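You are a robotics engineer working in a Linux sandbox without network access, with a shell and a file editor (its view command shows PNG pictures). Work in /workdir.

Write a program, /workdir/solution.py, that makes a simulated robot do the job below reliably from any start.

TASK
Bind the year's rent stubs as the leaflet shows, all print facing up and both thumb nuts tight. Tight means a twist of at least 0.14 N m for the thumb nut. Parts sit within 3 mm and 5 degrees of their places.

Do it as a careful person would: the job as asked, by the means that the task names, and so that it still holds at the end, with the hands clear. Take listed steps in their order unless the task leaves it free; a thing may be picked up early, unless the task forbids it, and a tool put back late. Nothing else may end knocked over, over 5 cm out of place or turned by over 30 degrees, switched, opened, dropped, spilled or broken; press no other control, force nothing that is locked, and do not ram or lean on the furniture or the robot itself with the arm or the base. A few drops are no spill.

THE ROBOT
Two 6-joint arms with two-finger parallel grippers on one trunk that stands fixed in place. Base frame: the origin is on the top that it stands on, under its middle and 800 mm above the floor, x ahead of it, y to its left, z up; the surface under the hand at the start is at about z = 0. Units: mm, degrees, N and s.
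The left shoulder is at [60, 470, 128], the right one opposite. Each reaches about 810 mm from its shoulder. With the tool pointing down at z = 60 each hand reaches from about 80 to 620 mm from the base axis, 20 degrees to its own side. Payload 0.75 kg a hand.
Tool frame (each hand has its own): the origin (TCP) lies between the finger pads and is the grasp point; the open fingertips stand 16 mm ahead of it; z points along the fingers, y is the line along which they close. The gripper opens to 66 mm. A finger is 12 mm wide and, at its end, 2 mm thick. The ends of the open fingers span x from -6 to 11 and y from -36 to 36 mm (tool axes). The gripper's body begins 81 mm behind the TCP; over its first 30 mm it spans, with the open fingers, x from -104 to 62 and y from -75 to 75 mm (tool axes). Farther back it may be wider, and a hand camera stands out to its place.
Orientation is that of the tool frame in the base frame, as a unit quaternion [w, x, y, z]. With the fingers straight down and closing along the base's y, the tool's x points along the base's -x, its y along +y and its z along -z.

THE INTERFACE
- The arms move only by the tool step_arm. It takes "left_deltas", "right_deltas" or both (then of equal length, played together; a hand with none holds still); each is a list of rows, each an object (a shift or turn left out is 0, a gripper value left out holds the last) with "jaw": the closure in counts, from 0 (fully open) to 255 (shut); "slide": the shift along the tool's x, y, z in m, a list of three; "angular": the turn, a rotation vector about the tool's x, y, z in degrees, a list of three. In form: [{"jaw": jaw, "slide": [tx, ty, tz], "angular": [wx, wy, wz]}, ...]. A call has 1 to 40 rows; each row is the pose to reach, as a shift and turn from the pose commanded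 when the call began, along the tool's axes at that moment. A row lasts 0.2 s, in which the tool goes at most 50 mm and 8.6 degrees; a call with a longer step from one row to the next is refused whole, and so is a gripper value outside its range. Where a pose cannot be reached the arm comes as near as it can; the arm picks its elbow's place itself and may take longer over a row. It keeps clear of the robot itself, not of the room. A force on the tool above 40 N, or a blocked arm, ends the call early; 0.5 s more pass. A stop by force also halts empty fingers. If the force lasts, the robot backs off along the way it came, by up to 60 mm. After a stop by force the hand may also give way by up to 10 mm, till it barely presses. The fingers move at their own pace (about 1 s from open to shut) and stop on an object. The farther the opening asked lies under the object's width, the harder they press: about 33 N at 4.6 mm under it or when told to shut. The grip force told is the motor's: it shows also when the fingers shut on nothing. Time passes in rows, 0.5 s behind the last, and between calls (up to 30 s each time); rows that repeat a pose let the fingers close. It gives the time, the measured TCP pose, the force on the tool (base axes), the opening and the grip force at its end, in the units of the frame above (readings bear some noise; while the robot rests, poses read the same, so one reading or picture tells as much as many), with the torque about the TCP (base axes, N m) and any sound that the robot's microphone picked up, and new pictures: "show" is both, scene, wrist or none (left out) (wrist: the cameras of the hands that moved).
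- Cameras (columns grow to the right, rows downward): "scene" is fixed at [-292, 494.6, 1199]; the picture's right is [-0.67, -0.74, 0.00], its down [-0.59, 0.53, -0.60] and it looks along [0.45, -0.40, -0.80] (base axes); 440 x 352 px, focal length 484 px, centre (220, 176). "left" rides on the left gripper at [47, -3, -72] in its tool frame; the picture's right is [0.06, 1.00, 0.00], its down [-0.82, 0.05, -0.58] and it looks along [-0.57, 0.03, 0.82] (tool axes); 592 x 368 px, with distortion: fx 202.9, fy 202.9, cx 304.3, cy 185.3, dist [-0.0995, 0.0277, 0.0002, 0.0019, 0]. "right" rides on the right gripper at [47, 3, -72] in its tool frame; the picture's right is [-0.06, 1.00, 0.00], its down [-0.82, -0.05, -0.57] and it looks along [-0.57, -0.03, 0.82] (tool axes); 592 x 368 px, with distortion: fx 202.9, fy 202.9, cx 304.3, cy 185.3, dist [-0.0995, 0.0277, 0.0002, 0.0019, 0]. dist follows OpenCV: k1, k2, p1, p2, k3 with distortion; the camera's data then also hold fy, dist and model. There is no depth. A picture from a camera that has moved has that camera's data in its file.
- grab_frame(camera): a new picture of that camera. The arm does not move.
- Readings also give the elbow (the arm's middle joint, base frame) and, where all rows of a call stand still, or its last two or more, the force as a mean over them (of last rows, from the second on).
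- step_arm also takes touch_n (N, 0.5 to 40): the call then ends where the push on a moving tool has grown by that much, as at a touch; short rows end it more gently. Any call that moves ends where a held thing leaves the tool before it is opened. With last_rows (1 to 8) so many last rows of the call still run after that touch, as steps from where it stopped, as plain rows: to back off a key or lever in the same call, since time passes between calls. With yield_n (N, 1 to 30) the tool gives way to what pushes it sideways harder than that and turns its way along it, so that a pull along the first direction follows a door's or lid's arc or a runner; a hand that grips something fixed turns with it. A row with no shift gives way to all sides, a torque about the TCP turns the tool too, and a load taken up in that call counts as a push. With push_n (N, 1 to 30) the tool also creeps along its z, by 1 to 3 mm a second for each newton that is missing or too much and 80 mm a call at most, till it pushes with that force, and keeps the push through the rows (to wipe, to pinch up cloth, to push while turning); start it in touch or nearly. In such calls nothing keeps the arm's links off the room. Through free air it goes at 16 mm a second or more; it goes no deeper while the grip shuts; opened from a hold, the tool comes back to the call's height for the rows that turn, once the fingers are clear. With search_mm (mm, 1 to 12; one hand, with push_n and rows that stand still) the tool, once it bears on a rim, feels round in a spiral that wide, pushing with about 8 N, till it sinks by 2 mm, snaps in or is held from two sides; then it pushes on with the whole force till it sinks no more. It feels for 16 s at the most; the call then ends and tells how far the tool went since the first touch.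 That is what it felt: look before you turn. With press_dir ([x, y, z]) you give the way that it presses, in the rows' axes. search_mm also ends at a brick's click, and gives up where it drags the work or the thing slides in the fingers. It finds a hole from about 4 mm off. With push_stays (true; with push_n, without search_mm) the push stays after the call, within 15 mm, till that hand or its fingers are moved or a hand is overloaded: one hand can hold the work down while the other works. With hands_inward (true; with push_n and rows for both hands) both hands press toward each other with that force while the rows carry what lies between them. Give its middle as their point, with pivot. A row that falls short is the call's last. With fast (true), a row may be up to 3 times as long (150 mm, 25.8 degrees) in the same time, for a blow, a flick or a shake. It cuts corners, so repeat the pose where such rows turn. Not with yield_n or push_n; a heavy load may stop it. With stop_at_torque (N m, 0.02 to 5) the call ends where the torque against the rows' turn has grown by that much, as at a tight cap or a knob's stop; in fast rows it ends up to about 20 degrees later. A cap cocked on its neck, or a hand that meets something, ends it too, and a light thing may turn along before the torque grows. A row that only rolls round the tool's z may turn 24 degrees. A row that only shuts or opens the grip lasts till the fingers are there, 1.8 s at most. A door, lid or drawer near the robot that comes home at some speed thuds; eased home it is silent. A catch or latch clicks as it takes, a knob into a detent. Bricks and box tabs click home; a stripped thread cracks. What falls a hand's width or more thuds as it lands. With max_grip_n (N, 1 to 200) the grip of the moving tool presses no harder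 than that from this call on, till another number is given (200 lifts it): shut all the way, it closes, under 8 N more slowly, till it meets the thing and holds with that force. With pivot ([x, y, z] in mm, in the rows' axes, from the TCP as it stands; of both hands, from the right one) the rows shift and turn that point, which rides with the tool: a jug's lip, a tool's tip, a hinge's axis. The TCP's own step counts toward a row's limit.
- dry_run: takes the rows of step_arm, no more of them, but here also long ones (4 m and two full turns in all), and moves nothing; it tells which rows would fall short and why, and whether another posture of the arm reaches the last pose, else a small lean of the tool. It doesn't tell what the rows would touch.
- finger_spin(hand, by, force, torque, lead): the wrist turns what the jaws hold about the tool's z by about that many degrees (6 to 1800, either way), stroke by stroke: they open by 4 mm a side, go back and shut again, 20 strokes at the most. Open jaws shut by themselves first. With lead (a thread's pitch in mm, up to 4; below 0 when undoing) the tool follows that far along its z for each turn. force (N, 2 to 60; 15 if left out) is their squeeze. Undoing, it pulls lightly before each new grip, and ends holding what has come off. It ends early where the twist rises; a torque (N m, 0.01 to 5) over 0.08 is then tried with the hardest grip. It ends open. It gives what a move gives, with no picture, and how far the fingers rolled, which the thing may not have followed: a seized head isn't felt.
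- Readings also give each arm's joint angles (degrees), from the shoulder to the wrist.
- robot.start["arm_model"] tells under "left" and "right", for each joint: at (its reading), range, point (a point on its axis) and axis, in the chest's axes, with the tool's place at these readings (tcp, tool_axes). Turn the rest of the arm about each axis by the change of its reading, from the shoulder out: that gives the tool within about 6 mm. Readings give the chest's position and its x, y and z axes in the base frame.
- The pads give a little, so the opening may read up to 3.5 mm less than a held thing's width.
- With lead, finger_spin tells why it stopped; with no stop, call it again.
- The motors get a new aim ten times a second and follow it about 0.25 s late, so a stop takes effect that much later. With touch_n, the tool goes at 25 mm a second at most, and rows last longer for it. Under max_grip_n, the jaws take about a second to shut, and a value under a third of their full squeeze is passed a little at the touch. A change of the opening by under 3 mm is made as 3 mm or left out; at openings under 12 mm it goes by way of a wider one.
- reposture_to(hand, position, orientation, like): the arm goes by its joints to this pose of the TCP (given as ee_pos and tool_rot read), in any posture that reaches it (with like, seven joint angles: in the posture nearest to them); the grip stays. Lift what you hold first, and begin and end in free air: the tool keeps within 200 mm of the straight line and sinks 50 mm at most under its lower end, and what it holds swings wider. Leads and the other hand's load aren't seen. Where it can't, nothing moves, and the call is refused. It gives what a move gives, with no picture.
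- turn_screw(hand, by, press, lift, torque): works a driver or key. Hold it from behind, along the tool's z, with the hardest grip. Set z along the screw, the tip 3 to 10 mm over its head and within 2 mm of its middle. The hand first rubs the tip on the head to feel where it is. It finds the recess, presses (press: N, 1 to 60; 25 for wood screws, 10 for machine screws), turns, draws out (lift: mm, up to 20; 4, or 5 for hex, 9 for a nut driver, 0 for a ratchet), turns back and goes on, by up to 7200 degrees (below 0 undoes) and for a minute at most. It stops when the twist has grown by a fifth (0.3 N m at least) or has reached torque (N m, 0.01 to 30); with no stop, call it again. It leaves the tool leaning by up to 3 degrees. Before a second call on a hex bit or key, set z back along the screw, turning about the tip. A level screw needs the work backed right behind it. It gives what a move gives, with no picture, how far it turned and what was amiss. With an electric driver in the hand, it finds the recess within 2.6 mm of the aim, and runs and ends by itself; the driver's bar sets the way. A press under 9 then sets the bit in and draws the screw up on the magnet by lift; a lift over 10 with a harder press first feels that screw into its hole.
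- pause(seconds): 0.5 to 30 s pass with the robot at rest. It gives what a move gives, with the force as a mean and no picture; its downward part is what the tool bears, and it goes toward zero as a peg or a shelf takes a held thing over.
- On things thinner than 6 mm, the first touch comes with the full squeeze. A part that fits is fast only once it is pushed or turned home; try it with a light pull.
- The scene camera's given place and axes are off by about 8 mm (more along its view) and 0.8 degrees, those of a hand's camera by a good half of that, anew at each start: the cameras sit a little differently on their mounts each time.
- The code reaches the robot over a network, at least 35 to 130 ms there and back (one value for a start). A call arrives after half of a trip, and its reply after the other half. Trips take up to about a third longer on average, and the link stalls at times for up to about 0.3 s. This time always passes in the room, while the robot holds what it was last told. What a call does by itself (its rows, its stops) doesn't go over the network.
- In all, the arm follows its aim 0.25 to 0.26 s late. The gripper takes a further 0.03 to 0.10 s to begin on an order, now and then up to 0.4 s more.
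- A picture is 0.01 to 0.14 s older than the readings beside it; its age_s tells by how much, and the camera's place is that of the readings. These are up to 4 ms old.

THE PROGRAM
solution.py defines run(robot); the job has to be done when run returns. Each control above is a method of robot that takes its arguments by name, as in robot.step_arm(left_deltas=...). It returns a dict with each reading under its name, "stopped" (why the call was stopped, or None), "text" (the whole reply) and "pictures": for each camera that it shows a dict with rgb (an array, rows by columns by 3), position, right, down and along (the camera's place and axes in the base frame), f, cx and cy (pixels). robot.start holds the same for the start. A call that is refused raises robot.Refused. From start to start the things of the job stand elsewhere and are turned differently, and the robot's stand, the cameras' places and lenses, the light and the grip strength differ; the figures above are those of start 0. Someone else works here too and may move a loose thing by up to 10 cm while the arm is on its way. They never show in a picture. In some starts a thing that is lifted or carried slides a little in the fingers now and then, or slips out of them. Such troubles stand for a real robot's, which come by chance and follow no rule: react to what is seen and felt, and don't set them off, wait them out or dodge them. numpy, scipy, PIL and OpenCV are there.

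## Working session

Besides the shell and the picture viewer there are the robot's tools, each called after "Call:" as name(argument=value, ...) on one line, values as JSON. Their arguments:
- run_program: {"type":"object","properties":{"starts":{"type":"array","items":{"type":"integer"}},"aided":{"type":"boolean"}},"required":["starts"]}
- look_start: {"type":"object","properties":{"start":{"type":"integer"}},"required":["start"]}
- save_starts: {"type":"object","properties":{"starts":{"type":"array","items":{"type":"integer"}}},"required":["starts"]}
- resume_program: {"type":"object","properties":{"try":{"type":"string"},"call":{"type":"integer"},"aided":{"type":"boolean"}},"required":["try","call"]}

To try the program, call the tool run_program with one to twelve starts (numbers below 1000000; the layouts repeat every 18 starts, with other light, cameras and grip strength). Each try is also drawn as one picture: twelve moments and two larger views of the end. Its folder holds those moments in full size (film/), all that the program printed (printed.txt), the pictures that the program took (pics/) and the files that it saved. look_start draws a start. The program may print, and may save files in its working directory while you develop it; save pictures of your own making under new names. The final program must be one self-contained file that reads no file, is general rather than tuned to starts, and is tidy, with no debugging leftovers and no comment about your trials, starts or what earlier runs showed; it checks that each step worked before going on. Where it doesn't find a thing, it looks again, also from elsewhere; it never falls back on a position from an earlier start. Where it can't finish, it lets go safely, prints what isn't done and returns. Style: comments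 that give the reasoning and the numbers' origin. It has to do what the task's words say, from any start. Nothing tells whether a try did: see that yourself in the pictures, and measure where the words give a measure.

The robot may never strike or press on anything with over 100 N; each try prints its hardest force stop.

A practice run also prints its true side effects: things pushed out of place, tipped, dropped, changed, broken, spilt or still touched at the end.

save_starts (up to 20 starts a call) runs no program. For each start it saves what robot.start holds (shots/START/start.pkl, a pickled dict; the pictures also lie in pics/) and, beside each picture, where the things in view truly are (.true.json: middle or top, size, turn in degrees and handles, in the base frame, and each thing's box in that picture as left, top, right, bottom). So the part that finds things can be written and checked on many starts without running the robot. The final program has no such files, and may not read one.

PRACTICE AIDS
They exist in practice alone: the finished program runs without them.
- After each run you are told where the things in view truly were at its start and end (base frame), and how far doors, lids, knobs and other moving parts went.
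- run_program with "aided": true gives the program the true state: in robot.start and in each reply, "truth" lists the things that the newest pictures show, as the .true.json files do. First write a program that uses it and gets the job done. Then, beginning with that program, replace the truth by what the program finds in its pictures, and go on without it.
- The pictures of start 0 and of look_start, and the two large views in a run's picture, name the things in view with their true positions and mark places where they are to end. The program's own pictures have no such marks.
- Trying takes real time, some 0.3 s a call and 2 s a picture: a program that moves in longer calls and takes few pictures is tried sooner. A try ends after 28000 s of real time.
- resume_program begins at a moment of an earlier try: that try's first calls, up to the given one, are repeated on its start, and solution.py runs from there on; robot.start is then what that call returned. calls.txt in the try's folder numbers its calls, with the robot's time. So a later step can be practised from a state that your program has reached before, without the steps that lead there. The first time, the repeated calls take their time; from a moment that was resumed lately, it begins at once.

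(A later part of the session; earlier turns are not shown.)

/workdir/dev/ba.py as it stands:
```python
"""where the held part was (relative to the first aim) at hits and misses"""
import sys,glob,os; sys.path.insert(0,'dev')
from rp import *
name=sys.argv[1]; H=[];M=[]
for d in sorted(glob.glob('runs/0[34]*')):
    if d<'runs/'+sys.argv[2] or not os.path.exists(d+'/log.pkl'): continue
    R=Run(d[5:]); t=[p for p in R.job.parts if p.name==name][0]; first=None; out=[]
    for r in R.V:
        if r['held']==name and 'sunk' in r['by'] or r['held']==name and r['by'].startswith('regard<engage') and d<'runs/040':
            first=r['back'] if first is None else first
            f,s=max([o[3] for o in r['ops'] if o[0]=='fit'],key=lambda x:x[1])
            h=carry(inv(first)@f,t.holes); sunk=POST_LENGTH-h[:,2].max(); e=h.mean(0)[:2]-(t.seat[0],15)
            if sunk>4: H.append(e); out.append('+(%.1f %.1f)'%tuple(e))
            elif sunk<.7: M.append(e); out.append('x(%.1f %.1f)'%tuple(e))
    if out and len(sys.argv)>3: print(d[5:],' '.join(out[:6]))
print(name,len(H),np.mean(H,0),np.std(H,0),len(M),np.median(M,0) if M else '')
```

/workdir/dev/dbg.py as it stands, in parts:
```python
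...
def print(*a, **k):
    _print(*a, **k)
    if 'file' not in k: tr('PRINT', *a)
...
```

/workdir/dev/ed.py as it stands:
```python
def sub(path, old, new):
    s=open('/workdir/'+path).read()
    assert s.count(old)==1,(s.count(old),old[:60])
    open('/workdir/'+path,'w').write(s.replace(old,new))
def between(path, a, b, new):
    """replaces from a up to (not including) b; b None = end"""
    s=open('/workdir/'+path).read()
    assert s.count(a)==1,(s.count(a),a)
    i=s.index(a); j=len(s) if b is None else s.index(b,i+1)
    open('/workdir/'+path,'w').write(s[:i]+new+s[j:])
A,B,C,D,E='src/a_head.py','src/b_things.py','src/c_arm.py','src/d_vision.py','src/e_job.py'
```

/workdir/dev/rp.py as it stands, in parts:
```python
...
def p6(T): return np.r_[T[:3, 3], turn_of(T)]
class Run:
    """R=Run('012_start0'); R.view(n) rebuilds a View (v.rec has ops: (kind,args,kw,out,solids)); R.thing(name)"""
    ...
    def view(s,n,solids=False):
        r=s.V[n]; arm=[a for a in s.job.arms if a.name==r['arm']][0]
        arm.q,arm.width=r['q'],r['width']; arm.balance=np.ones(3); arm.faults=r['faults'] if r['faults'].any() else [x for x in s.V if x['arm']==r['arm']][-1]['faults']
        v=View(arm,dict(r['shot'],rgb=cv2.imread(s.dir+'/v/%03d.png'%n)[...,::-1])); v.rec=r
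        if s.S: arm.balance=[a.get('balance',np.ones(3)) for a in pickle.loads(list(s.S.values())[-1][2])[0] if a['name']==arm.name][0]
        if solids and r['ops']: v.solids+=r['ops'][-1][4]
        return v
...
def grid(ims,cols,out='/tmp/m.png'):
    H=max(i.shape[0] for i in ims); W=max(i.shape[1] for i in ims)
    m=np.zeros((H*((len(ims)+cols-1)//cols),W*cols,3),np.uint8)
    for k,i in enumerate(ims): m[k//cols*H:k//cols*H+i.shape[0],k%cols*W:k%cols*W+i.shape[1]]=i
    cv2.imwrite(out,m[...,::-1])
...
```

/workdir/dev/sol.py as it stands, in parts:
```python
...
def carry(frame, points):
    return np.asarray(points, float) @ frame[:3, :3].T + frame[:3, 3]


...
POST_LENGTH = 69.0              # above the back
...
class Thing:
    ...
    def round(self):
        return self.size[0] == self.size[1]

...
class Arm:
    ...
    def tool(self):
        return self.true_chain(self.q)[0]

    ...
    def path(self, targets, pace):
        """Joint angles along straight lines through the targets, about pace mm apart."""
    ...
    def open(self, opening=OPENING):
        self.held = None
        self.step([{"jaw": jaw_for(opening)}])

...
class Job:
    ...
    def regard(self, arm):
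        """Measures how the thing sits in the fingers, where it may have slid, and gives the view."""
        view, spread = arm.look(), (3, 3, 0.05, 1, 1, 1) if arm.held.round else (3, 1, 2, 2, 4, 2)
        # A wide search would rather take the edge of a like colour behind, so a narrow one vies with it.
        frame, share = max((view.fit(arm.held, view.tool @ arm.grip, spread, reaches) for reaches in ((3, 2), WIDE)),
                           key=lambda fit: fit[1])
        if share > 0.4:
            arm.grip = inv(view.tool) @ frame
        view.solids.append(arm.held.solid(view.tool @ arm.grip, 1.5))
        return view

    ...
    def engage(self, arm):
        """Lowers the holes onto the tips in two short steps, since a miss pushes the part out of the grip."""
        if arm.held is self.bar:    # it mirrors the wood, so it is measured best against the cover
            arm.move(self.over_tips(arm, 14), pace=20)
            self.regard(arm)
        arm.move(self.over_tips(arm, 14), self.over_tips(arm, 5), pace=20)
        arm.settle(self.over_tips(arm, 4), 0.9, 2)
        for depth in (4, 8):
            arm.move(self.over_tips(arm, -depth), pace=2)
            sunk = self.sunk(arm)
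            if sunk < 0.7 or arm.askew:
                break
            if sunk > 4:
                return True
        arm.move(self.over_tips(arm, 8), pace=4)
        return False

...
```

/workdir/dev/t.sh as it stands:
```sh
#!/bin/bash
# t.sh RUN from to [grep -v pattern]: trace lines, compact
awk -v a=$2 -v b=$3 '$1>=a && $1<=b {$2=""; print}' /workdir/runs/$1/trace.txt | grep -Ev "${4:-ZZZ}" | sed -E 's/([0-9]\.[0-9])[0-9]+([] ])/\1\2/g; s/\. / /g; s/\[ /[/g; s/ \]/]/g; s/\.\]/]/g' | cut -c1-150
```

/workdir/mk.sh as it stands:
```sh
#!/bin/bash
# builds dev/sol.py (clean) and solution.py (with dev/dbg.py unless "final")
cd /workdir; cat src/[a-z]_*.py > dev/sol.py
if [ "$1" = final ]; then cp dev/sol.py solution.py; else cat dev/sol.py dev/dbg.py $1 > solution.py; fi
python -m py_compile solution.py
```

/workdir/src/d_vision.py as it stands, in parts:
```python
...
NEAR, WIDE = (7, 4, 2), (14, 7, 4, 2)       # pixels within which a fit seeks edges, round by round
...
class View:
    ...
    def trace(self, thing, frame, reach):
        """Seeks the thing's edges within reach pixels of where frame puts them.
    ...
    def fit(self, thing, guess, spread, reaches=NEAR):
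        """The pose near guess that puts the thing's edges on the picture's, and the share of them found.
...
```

```bash
cd /workdir && dev/t.sh 043_start39 338 378 "search|==|label|clamp" | sed 's/ w .*//; s/right thumb nut//' | cut -c1-100
```

```text
338  move l [225 -5 99] err [-0.8 3.0 -1.7 0.7 0.1 -0.0] F [-2.9, 9.0, -1.2]
339  move l [225 -5 98] err [0.1 0.1 1.1 0.1 -0.0 -0.0] F [-3.2, 8.8, -0.9]
340  move l [225 -5 90] err [0.1 -0.2 3.0 -0.2 -0.0 0.0] F [0.0, -1.9, 4.3]
341  v91 fit  z 88.1 d [0.2 0.1 0 -0.0 0.0 -0] share 0.57
341  SUNK  0.9
342  move l [225 -5 86] err [0.3 -0.6 6.9 -0.3 -0.2 0.0] F [1.9, -4.1, 10.2]
343  v92 fit  z 88.0 d [0.1 0.1 0 -0.1 0.0 0] share 0.65
343  SUNK  1.0
344  move l [225 -5 102] err [-0.0 0.4 -2.8 0.4 0.0 -0.0] F [0.9, 0.9, -3.9]
345  move l [220 33 115] err [1.0 -0.5 -6.2 0.7 0.2 0.2] F [1.9, -6.3, 0.4]
346  v93 fit  z 103.9 d [-0.4 -0.0 0 0.0 0.0 0] share 0.78
347  move l [225 -4 99] err [-1.2 0.0 2.5 -0.4 -0.0 -0.2] F [1.0, 0.5, 2.2]
348  move l [225 -4 98] err [-0.6 -0.6 2.0 -0.2 0.0 -0.1] F [-3.6, 9.4, -1.3]
349  move l [225 -4 98] err [0.1 0.2 -1.1 -0.2 -0.0 -0.1] F [1.2, -2.6, 1.4]
350  move l [225 -4 90] err [0.5 0.3 2.9 -0.1 -0.2 0.2] F [-2.6, 7.1, 2.8]
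351  v94 fit  z 88.0 d [0.3 0.0 0 0.0 0.0 0] share 0.69
351  SUNK  1.0
352  move l [225 -4 86] err [0.6 -0.0 6.9 -0.1 -0.2 -0.1] F [-1.4, 4.5, 6.5]
353  v95 fit  z 88.0 d [0.0 -0.1 0 -0.0 0.0 0] share 0.71
353  SUNK  1.0
354  move l [225 -4 102] err [0.3 0.0 -1.4 0.3 0.2 0.0] F [-1.1, 1.7, -3.7]
355  move l [220 34 115] err [1.0 -0.1 -7.0 0.6 0.2 -0.0] F [1.9, -5.1, 0.4]
356  v96 fit  z 103.1 d [-0.3 -0.0 0 0.1 0 0] share 0.88
357  move l [225 -3 99] err [-1.2 -0.5 3.5 -0.4 -0.3 0.1] F [-0.3, 1.9, 0.8]
358  move l [225 -3 98] err [-1.3 -0.5 2.2 -0.2 -0.1 -0.0] F [-0.8, 5.1, -0.4]
359  move l [225 -3 98] err [-1.3 0.1 1.1 -0.0 -0.0 -0.1] F [-2.8, 6.3, -1.1]
360  move l [225 -3 98] err [0.2 0.5 1 0.0 -0.1 -0.0] F [-3.5, 8.4, -1.2]
361  move l [225 -3 90] err [0.3 -0.2 3.0 -0 -0.0 0.1] F [-1.0, 0.3, 2.9]
362  v97 fit  z 88.1 d [0.3 0.0 0 0.0 -0.0 -0] share 0.82
362  SUNK  0.9
363  move l [225 -2 86] err [0.5 -0.9 6.9 -0.5 -0.1 0.1] F [-0.4, -1.1, 10.7]
364  v98 fit  z 88.0 d [-0.0 -0.0 0 0.1 0.0 0] share 0.63
364  SUNK  1.0
365  move l [225 -2 102] err [0.2 -0.3 0.2 0.1 -0.0 0.0] F [-1.1, 3.0, -4.8]
366  move l [220 35 115] err [1 0.0 -7.6 0.6 0.3 0.3] F [2.4, -7.6, 0.3]
367  v99 fit  z 102.5 d [-0.1 0.1 0 0.0 0.0 0] share 0.81
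368  move l [225 -6 99] err [0.6 -1.1 3.3 -0.6 -0.1 0.0] F [1.9, -1.2, 2.2]
369  move l [225 -6 98] err [0.9 -0.0 2.9 -0.2 -0.1 0.0] F [-0.1, 1.3, 2.3]
370  move l [225 -6 98] err [0.6 -0.0 1.4 -0.1 -0.0 0.0] F [-0.7, 2.5, 1.0]
371  move l [225 -6 90] err [0.2 -0.8 2.4 -0.1 0.1 0.1] F [0.8, 0.1, 2.7]
372  v100 fit  z 87.5 d [0.1 -0.0 0 -0.0 0.0 0] share 0.70
372  SUNK  1.5
373  move l [225 -6 86] err [0.5 -1.3 2.8 -0.1 -0.0 0.0] F [0.2, -2.4, 2.9]
374  v101 fit  z 83.9 d [0.0 -0.2 0 0 0.0 0] share 0.68
374  SUNK  5.1
376  move l [225 -6 120] err [0.2 0.6 -3.7 0.7 0.1 0.0] F [0.9, -2.1, -3.3]
377  move l [220 32 115] err [0.5 0.3 -7.4 0.8 0.4 0.0] F [2.2, -7.2, -0.5]
378  INPLACE  1
```

```bash
cd /workdir && sed -i 's/out\[:6\]/out[-5:]/' dev/ba.py && python dev/ba.py "right thumb nut" 037 v > /tmp/r.txt; python dev/ba.py "left thumb nut" 037 v > /tmp/l.txt; join -t' ' <(grep start /tmp/r.txt | sed 's/$/ |/') <(grep start /tmp/l.txt) | sed 's/_start/ /' 
```

```text
037 18 x(0.6 0.3) +(3.4 0.9) +(0.1 0.7) | x(-1.1 0.4) x(-0.8 0.4) x(1.0 0.4) +(-0.1 1.5)
037 28 x(1.1 0.6) +(-1.1 0.3) | +(-0.3 -0.1)
037 30 +(1.6 0.1) | +(0.1 0.8)
037 33 x(2.5 -0.3) x(-0.2 -0.6) x(1.8 0.4) +(-1.3 -0.1) | x(0.7 -0.4) x(1.2 -0.7) x(3.3 -0.2) +(-1.5 0.1)
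037 34 +(0.4 -0.2) | +(0.4 0.2)
037 35 +(1.4 0.2) | +(0.9 0.0)
039 101 +(0.8 -0.1) | +(0.8 -0.1)
039 112 +(0.5 0.4) +(2.8 1.6) | +(1.5 0.0)
039 19 +(0.1 0.2) | +(1.0 -0.1)
039 20 x(-0.2 0.4) x(0.2 0.5) x(-0.8 -0.3) +(0.9 -0.7) | +(1.0 0.8)
039 21 +(0.4 -0.7) | +(0.7 -0.2)
039 23 +(0.5 -0.1) | +(0.1 0.3)
039 24 +(0.5 0.1) | +(0.8 -0.3)
042 27 +(0.1 -0.7) | +(0.1 0.6)
042 31 +(1.5 0.5) | +(1.2 -0.2)
042 32 +(0.2 0.3) | x(1.0 0.2) x(-0.2 0.7) +(-1.4 0.7)
042 36 +(0.4 -0.4) | +(0.9 0.2)
042 44 +(-0.6 0.2) | +(0.5 -0.6)
042 48 +(0.3 0.8) | +(0.9 0.7)
042 51 +(-0.0 0.1) | +(1.4 -0.3)
042 53 +(0.9 -0.7) | +(-0.2 0.2)
043 29 +(-0.0 -0.4) | +(-0.4 0.6)
043 37 +(-1.0 -0.2) | +(0.2 -0.0)
043 38 +(1.4 0.9) | x(0.1 0.8) x(-0.5 0.7) x(-0.4 0.8) +(2.6 0.7)
043 39 +(2.6 0.1) | x(-5.2 -1.1) x(-5.0 0.0) x(-5.7 -2.4) +(-7.7 -0.2)
043 40 +(1.0 -0.1) | +(0.8 -0.0)
043 41 +(1.0 -0.0) | +(0.8 -0.1)
043 42 x(-0.2 0.6) +(1.8 0.8) | +(0.6 0.7)
```

```bash
cd /workdir && cat > /tmp/a.py <<'E'
import sys; sys.path.insert(0,'dev')
from rp import *
R=Run('043_start39'); name='left thumb nut'; t=R.job.parts[-1]; first=None; ns=[]
for r in R.V:
    if r['held']==name:
        if 'sunk' in r['by']:
            first=r['back'] if first is None else first
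            f,s=max([o[3] for o in r['ops'] if o[0]=='fit'],key=lambda x:x[1])
            print(r['n'],'back',p6(inv(first)@r['back'])[[0,1,5]],'nut',carry(inv(first)@f,t.holes)[0]-(-40,15,69),'grip x %.1f'%r['grip'][0,3],'%.2f'%s)
        elif 'thread' in r['by']:
            ns.append(r['n']); print(r['n'],'   ',[(o[1][0][:5],o[3][0][:2,3].round(1).tolist(),round(float(o[3][1]),2)) for o in r['ops'] if o[0]=='fit' and 'nut' not in o[1][0]])
grid([cv2.resize(R.view(n).rgb[:260,200:420],None,fx=2,fy=2) for n in (ns[0],ns[0]+2,ns[1],ns[-1])],4)
E
python /tmp/a.py
```

```text
106     [('label', [197.3, 29.9], 1.0), ('clamp', [219.7, 33.2], 1.0)]
107 back [-0.  0. -0.] nut [-0.33 -0.49 -2.81] grip x 1.7 0.97
108 back [-0.  0. -0.] nut [-0.15 -0.42 -3.72] grip x 1.6 0.92
109     [('label', [197.0, 31.8], 1.0), ('clamp', [219.3, 35.3], 0.92)]
110 back [-2.65 -0.08  0.34] nut [-2.34  0.   -2.33] grip x 1.6 0.94
111 back [-2.65 -0.08  0.34] nut [-2.5  -0.62 -3.88] grip x 1.7 0.97
112     [('label', [196.3, 33.8], 1.0), ('clamp', [218.8, 37.6], 0.95)]
113 back [-6.02 -0.34  0.85] nut [-5.07 -0.63 -3.87] grip x 2.0 1.00
114 back [-6.02 -0.34  0.85] nut [-5.04 -0.56 -3.88] grip x 1.0 1.00
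115     [('label', [195.9, 36.0], 1.0), ('clamp', [218.2, 39.8], 0.89)]
116 back [-5.29 -0.51  0.86] nut [-5.2  -1.14  2.85] grip x 0.9 1.00
117     [('label', [195.7, 36.3], 1.0), ('clamp', [217.9, 40.0], 0.97)]
118 back [-6.8   0.44  0.92] nut [-4.97  0.01  2.81] grip x 0.8 1.00
119     [('label', [196.1, 36.1], 1.0), ('clamp', [218.5, 40.0], 0.92)]
120 back [-6.54 -1.42  1.06] nut [-5.72 -2.39  2.72] grip x 0.8 1.00
121     [('label', [196.0, 35.9], 1.0), ('clamp', [218.3, 39.6], 0.95)]
122 back [-7.87  0.75  0.9 ] nut [-7.76 -0.19 -3.97] grip x 0.7 0.96
123 back [-7.87  0.75  0.9 ] nut [-7.74 -0.16 -4.07] grip x 0.9 1.00
```

View /tmp/m.png

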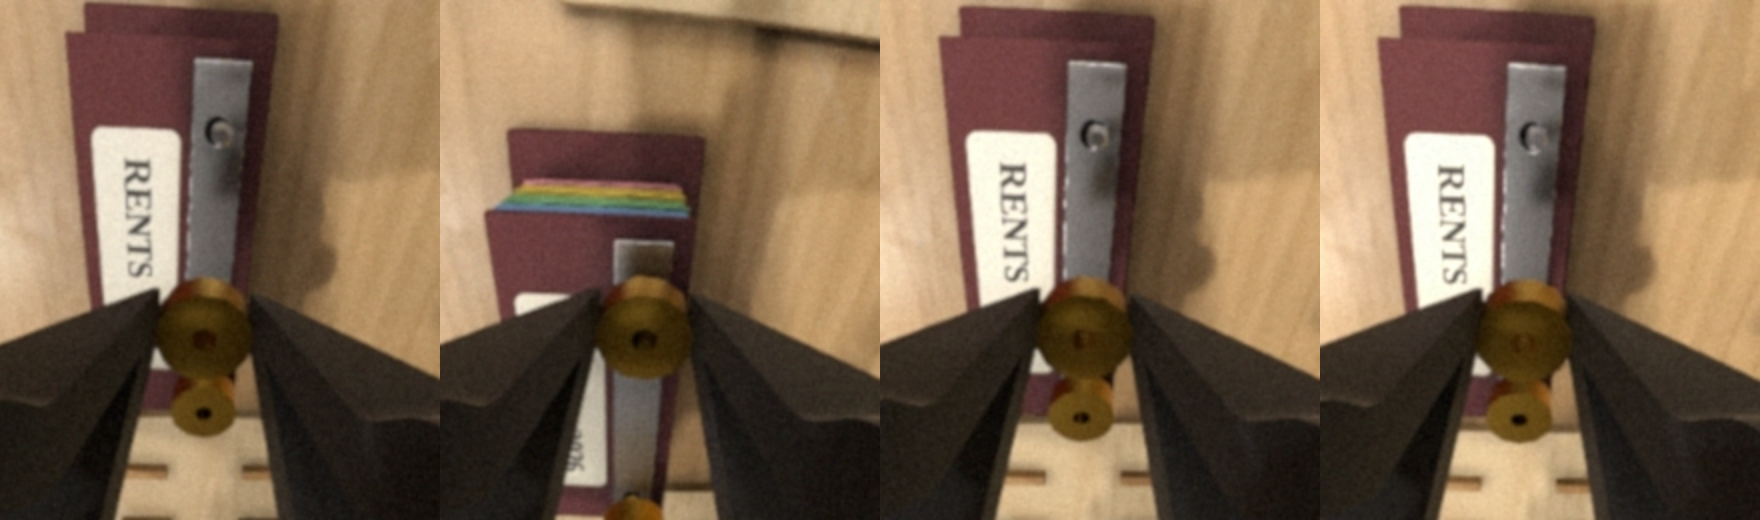

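```bash
cd /workdir && cat > dev/nz.py <<'E'
import sys,glob,os; sys.path.insert(0,'dev')
from rp import *
for d in sorted(glob.glob('runs/0[34]*')):
    if d<'runs/039' or not os.path.exists(d+'/log.pkl'): continue
    R=Run(d[5:])
    for t in R.job.nuts:
        V=[r for r in R.V if r['held']==t.name and r['by'].startswith('regard')]
        if not V: continue
        S=[]
        for r in V:
            if 'sunk' in r['by'] or 'engage' in r['by']:
                f,s=max([o[3] for o in r['ops'] if o[0]=='fit'],key=lambda x:x[1]); S.append(POST_LENGTH-carry(inv(r['back'])@f,t.holes)[0,2])
        Z=[]
        for r in V[:2]:
            v=R.view(r['n']); f,s=v.fit(t,v.tool@V[1]['grip'],(3,3,3,1,1,1),(3,2)); Z.append(((inv(v.tool)@f)[2,3]-V[1]['grip'][2,3],s))
        print(d[5:8],d[14:].rjust(3),t.name[0],'x %4.1f %4.1f z %.1f'%(V[0]['grip'][0,3],V[1]['grip'][0,3],V[1]['grip'][2,3]),'free %4.1f %.1f %4.1f %.1f |'%(*Z[0],*Z[1]),' '.join('%.1f'%s for s in S[-5:]))
E
python dev/nz.py
```

```text
039 101 r x  0.7 -0.6 z 5.4 free -1.0 0.9 -1.0 0.9 | 4.1
039 101 l x  0.1 -0.3 z 5.2 free  0.1 0.9 -0.3 0.7 | 3.1 7.0
039 112 r x  0.3 -1.9 z 5.7 free -2.0 1.0 -1.6 1.0 | 3.5 1.0 1.1 2.0 5.2
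039 112 l x  0.7 -1.3 z 5.4 free -2.1 1.0 -1.9 0.6 | 4.3
039  19 r x -0.3 -1.1 z 4.9 free -0.2 0.7 -0.4 0.9 | 2.6 7.4
039  19 l x  0.4 -1.1 z 6.0 free -0.4 0.9 -0.2 0.5 | 1.1 5.0
039  20 r x  0.6 -0.5 z 5.6 free -0.9 0.9 -0.9 0.9 | 0.6 0.4 0.6 3.2 7.4
039  20 l x -0.6 -1.3 z 4.4 free -0.0 1.0 -0.7 0.6 | 1.9 6.3
039  21 r x  0.5  0.3 z 5.0 free -0.9 0.8 -0.8 0.9 | 2.6 7.4
039  21 l x  0.6 -0.4 z 5.2 free -1.4 0.9 -0.7 0.6 | 2.5 7.7
039  23 r x  0.1 -2.4 z 6.3 free -0.6 1.0  0.2 1.0 | 2.2 6.0
039  23 l x -0.7 -1.4 z 4.9 free -0.1 1.0  0.4 0.6 | 2.1 6.8
039  24 r x  1.2  0.0 z 5.1 free -1.2 1.0 -0.9 1.0 | 4.7
039  24 l x  0.9 -0.2 z 4.6 free -1.2 0.9 -0.9 0.7 | 2.1 6.2
042  27 r x -0.3 -0.7 z 5.4 free -0.0 1.0 -0.1 1.0 | 4.9
042  27 l x  0.9  0.7 z 5.9 free  0.1 0.9 -0.2 0.7 | 2.4 6.9
042  31 r x  0.4 -1.0 z 5.3 free -1.1 0.9 -1.3 0.9 | 1.4 5.9
042  31 l x  0.9 -0.4 z 5.7 free -1.3 1.0 -1.7 0.6 | 1.8 6.4
042  32 r x  0.8  0.7 z 4.4 free -0.0 0.5  0.9 0.8 | 1.0 1.0 2.8 6.9
042  32 l x  1.0  0.8 z 6.0 free -0.5 0.8 -0.9 0.6 | -0.4 0.7 2.7 6.8
042  36 r x  1.3  0.2 z 5.6 free -1.0 0.9 -0.5 1.0 | 1.4 7.6
042  36 l x  0.6 -0.4 z 5.9 free -0.8 0.9 -0.3 0.6 | 0.8 4.6
042  44 r x -0.7 -2.4 z 4.8 free -0.3 0.7 -0.4 0.9 | 5.7
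042  44 l x  0.6 -1.4 z 7.4 free -0.1 1.0 -0.3 0.5 | 1.5 6.6
042  48 r x  0.9  0.3 z 5.7 free -0.0 1.0 -0.1 0.9 | 3.7 6.3
042  48 l x -0.0 -0.2 z 5.6 free -0.1 0.9  0.0 0.6 | 1.6 5.1
042  51 r x  0.9 -0.4 z 5.6 free -1.6 0.9 -1.2 0.9 | 3.2 7.7
042  51 l x  0.2 -3.1 z 6.1 free -0.6 1.0 -0.7 0.6 | 1.1 5.8
042  53 r x  2.2  0.8 z 4.7 free -0.9 1.0 -0.1 1.0 | 1.0 1.1 3.6 5.7
042  53 l x  1.0 -0.2 z 5.8 free -1.0 0.9 -0.7 0.7 | 3.2 7.6
043  29 r x -1.7 -2.6 z 5.7 free  0.3 1.0 -0.1 1.0 | 3.8 7.8
043  29 l x  0.6 -0.2 z 4.6 free  0.2 0.8 -0.5 0.6 | 3.1 7.0
043  37 r x -0.5 -0.9 z 5.8 free -0.5 0.8 -0.2 0.9 | 1.2 7.4
043  37 l x  1.3  0.3 z 5.5 free -1.1 0.9 -0.3 0.6 | 1.0 6.0
043  38 r x  0.8 -0.9 z 4.9 free -1.6 1.0 -1.0 1.0 | 2.8 6.9
043  38 l x -0.8 -2.8 z 5.2 free -0.7 1.0 -0.9 0.5 | 0.3 0.2 0.2 2.1 7.3
043  39 r x -0.0 -2.0 z 4.9 free -2.5 0.9 -2.1 0.9 | 1.0 0.9 1.0 1.5 5.1
043  39 l x  0.9  1.7 z 6.1 free  0.8 1.0  1.0 0.7 | -2.8 -2.8 -2.7 4.0 4.1
043  40 r x -0.6 -1.6 z 4.4 free -1.2 0.9 -1.0 0.9 | 1.5 5.5
043  40 l x  1.3 -0.7 z 6.0 free -1.0 0.9 -1.7 0.6 | 1.8 6.0
043  41 r x  0.2  0.7 z 2.8 free -0.3 0.9 -0.3 0.9 | 2.6 4.4
043  41 l x  1.0  0.0 z 7.0 free -1.0 0.9 -0.8 0.6 | 1.9 6.6
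043  42 r x  0.7 -0.9 z 6.1 free -1.7 1.0 -1.5 1.0 | -0.2 1.1 2.2 2.8 6.4
043  42 l x -0.1 -2.2 z 5.8 free -1.2 0.9 -0.3 0.6 | 2.9 6.9
```

```bash
cd /workdir && cat > /tmp/a.py <<'E'
import glob,re
o=[]
for f in sorted(glob.glob('runs/0[34]*/trace.txt')):
    L=[(int(l.split()[0]),' '.join(l.split()[3:-1]),float(l.split()[-1])) for l in open(f) if 'SUNK' in l]
    for a,b in zip(L,L[1:]):
        if b[0]-a[0]==2 and 'nut' not in b[1]: o.append((b[2],a[2],b[1][-7:],f[5:8]+f[14:17]))
o.sort(); print(len(o),o[:22])
E
python /tmp/a.py
```

```text
276 [(3.0, 1.1, 'amp bar', '0328/t'), (3.1, 1.9, 'amp bar', '03924/'), (3.2, 2.4, 'amp bar', '03924/'), (3.5, 1.6, 'amp bar', '03924/'), (3.5, 2.4, 'amp bar', '03924/'), (3.5, 3.5, 'amp bar', '03924/'), (3.6, 2.2, 'amp bar', '03924/'), (3.6, 2.3, 'amp bar', '03924/'), (3.7, 2.3, 'amp bar', '0313/t'), (3.8, 2.1, 'amp bar', '0328/t'), (3.9, 3.3, 'amp bar', '0328/t'), (4.5, 2.4, 'cover', '04337/'), (4.9, 3.4, 'b block', '04125/'), (5.1, 0.8, 'divider', '03921/'), (5.1, 3.3, 'amp bar', '04125/'), (5.2, 1.3, 'cover', '03920/'), (5.2, 2.3, 'amp bar', '03735/'), (5.3, 3.3, 'divider', '04251/'), (5.3, 3.5, 'amp bar', '04253/'), (5.5, 2.6, 'amp bar', '03728/'), (5.5, 3.3, 'b block', '0313/t'), (5.5, 3.5, 'b block', '03728/')]
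```

```bash
cd /workdir && cat > /tmp/e.py <<'E'
import sys; sys.path.insert(0,'dev')
from ed import *
sub(E,'''        for depth in (4, 8):
''','''        for depth, enough in ((4, 4), (8, 3)):      # what stands on a tip seems to have sunk by 2.5 mm at most
''')
sub(E,"            if sunk > 4:\n","            if sunk > enough:\n")
sub(E,"(3, 3, 0.05, 1, 1, 1) if arm.held.round","(3, 3, 1.5, 1, 1, 1) if arm.held.round")
E
python /tmp/e.py && ./mk.sh && awk 'length>120' src/*.py; cat > /tmp/a.py <<'E'
"""replays the regard chain for nuts with free z"""
import sys,glob,os; sys.path.insert(0,'dev')
from rp import *
for d in sorted(glob.glob('runs/0[34]*')):
    if d<'runs/039' or not os.path.exists(d+'/log.pkl'): continue
    R=Run(d[5:]); line=''
    for t in R.job.nuts:
        V=[r for r in R.V if r['held']==t.name and r['by'].startswith('regard')]
        if not V: continue
        g=V[0]['grip']; Z=[]
        for r in V:
            v=R.view(r['n']); f,s=max((v.fit(t,v.tool@g,(3,3,1.5,1,1,1),re) for re in ((3,2),WIDE)),key=lambda f:f[1])
            if s>.4: g=inv(v.tool)@f
            Z.append((g[0,3],g[2,3]))
        Z=np.array(Z); line+=' | x %4.1f..%4.1f z %4.1f..%4.1f tilt %2.0f'%(Z[:,0].min(),Z[:,0].max(),Z[:,1].min(),Z[:,1].max(),np.degrees(np.arccos(-g[2,2])))
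    if line: print(d[14:].rjust(3),line)
E
python /tmp/a.py
```

```text
101  | x  0.1.. 0.4 z  4.2.. 4.5 tilt  0 | x -0.3..-0.3 z  5.0.. 5.2 tilt  0
112  | x -1.5.. 1.7 z -0.6.. 3.9 tilt  1 | x  0.2.. 0.5 z  3.3.. 3.6 tilt  0
 19  | x -0.6..-0.0 z  3.7.. 4.3 tilt  0 | x -0.9..-0.7 z  5.5.. 5.7 tilt  1
 20  | x -0.6.. 0.6 z  4.0.. 4.8 tilt  1 | x -1.2..-1.0 z  3.9.. 4.2 tilt  0
 21  | x  0.8.. 1.7 z  3.2.. 4.3 tilt  0 | x  0.5.. 1.1 z  3.3.. 4.3 tilt  1
 23  | x -3.0..-1.9 z  5.8.. 6.5 tilt  0 | x -1.8..-1.3 z  4.8.. 5.6 tilt  0
 24  | x  0.9.. 1.3 z  3.5.. 4.1 tilt  0 | x  0.7.. 0.9 z  3.4.. 3.5 tilt  0
 27  | x -0.7..-0.5 z  5.3.. 5.3 tilt  0 | x  0.7.. 0.8 z  5.7.. 5.9 tilt  0
 31  | x -1.5..-0.0 z  3.9.. 4.3 tilt  0 | x  0.5.. 1.1 z  3.7.. 4.5 tilt  0
 32  | x -0.7.. 0.7 z  4.3.. 4.9 tilt  1 | x  1.0.. 1.6 z  5.1.. 5.7 tilt  0
 36  | x  0.8.. 1.0 z  4.1.. 5.0 tilt  0 | x  0.1.. 0.3 z  5.3.. 5.5 tilt  1
 44  | x -3.1..-1.9 z  4.2.. 4.4 tilt  0 | x -2.0..-1.1 z  7.0.. 7.7 tilt  1
 48  | x -0.0.. 0.8 z  5.5.. 5.7 tilt  0 | x -0.1.. 0.3 z  5.1.. 5.6 tilt  0
 51  | x  0.5.. 0.6 z  3.8.. 4.5 tilt  0 | x -2.7..-2.3 z  4.7.. 5.4 tilt  0
 53  | x -0.1.. 1.3 z  4.0.. 5.3 tilt  1 | x  0.2.. 0.5 z  4.8.. 5.3 tilt  0
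 29  | x -3.0..-2.7 z  5.3.. 5.7 tilt  0 | x -1.1..-0.3 z  4.4.. 5.7 tilt  0
 37  | x -0.7.. 0.9 z  5.1.. 5.3 tilt  1 | x  0.9.. 1.0 z  4.8.. 5.0 tilt  1
 38  | x -0.2.. 0.3 z  3.4.. 3.6 tilt  0 | x -2.3..-1.4 z  3.6.. 4.6 tilt  0
 39  | x -0.2.. 1.2 z  0.8.. 2.7 tilt  1 | x  0.0.. 1.4 z  6.3.. 7.3 tilt  1
 40  | x -0.6..-0.2 z  2.6.. 3.3 tilt  0 | x  0.2.. 0.9 z  4.3.. 4.8 tilt  0
 41  | x  0.8.. 1.1 z  2.1.. 2.7 tilt  0 | x  0.7.. 1.1 z  5.8.. 6.0 tilt  0
 42  | x  0.1.. 1.5 z  2.4.. 4.8 tilt  1 | x -1.5..-1.1 z  4.6.. 5.0 tilt  1
```

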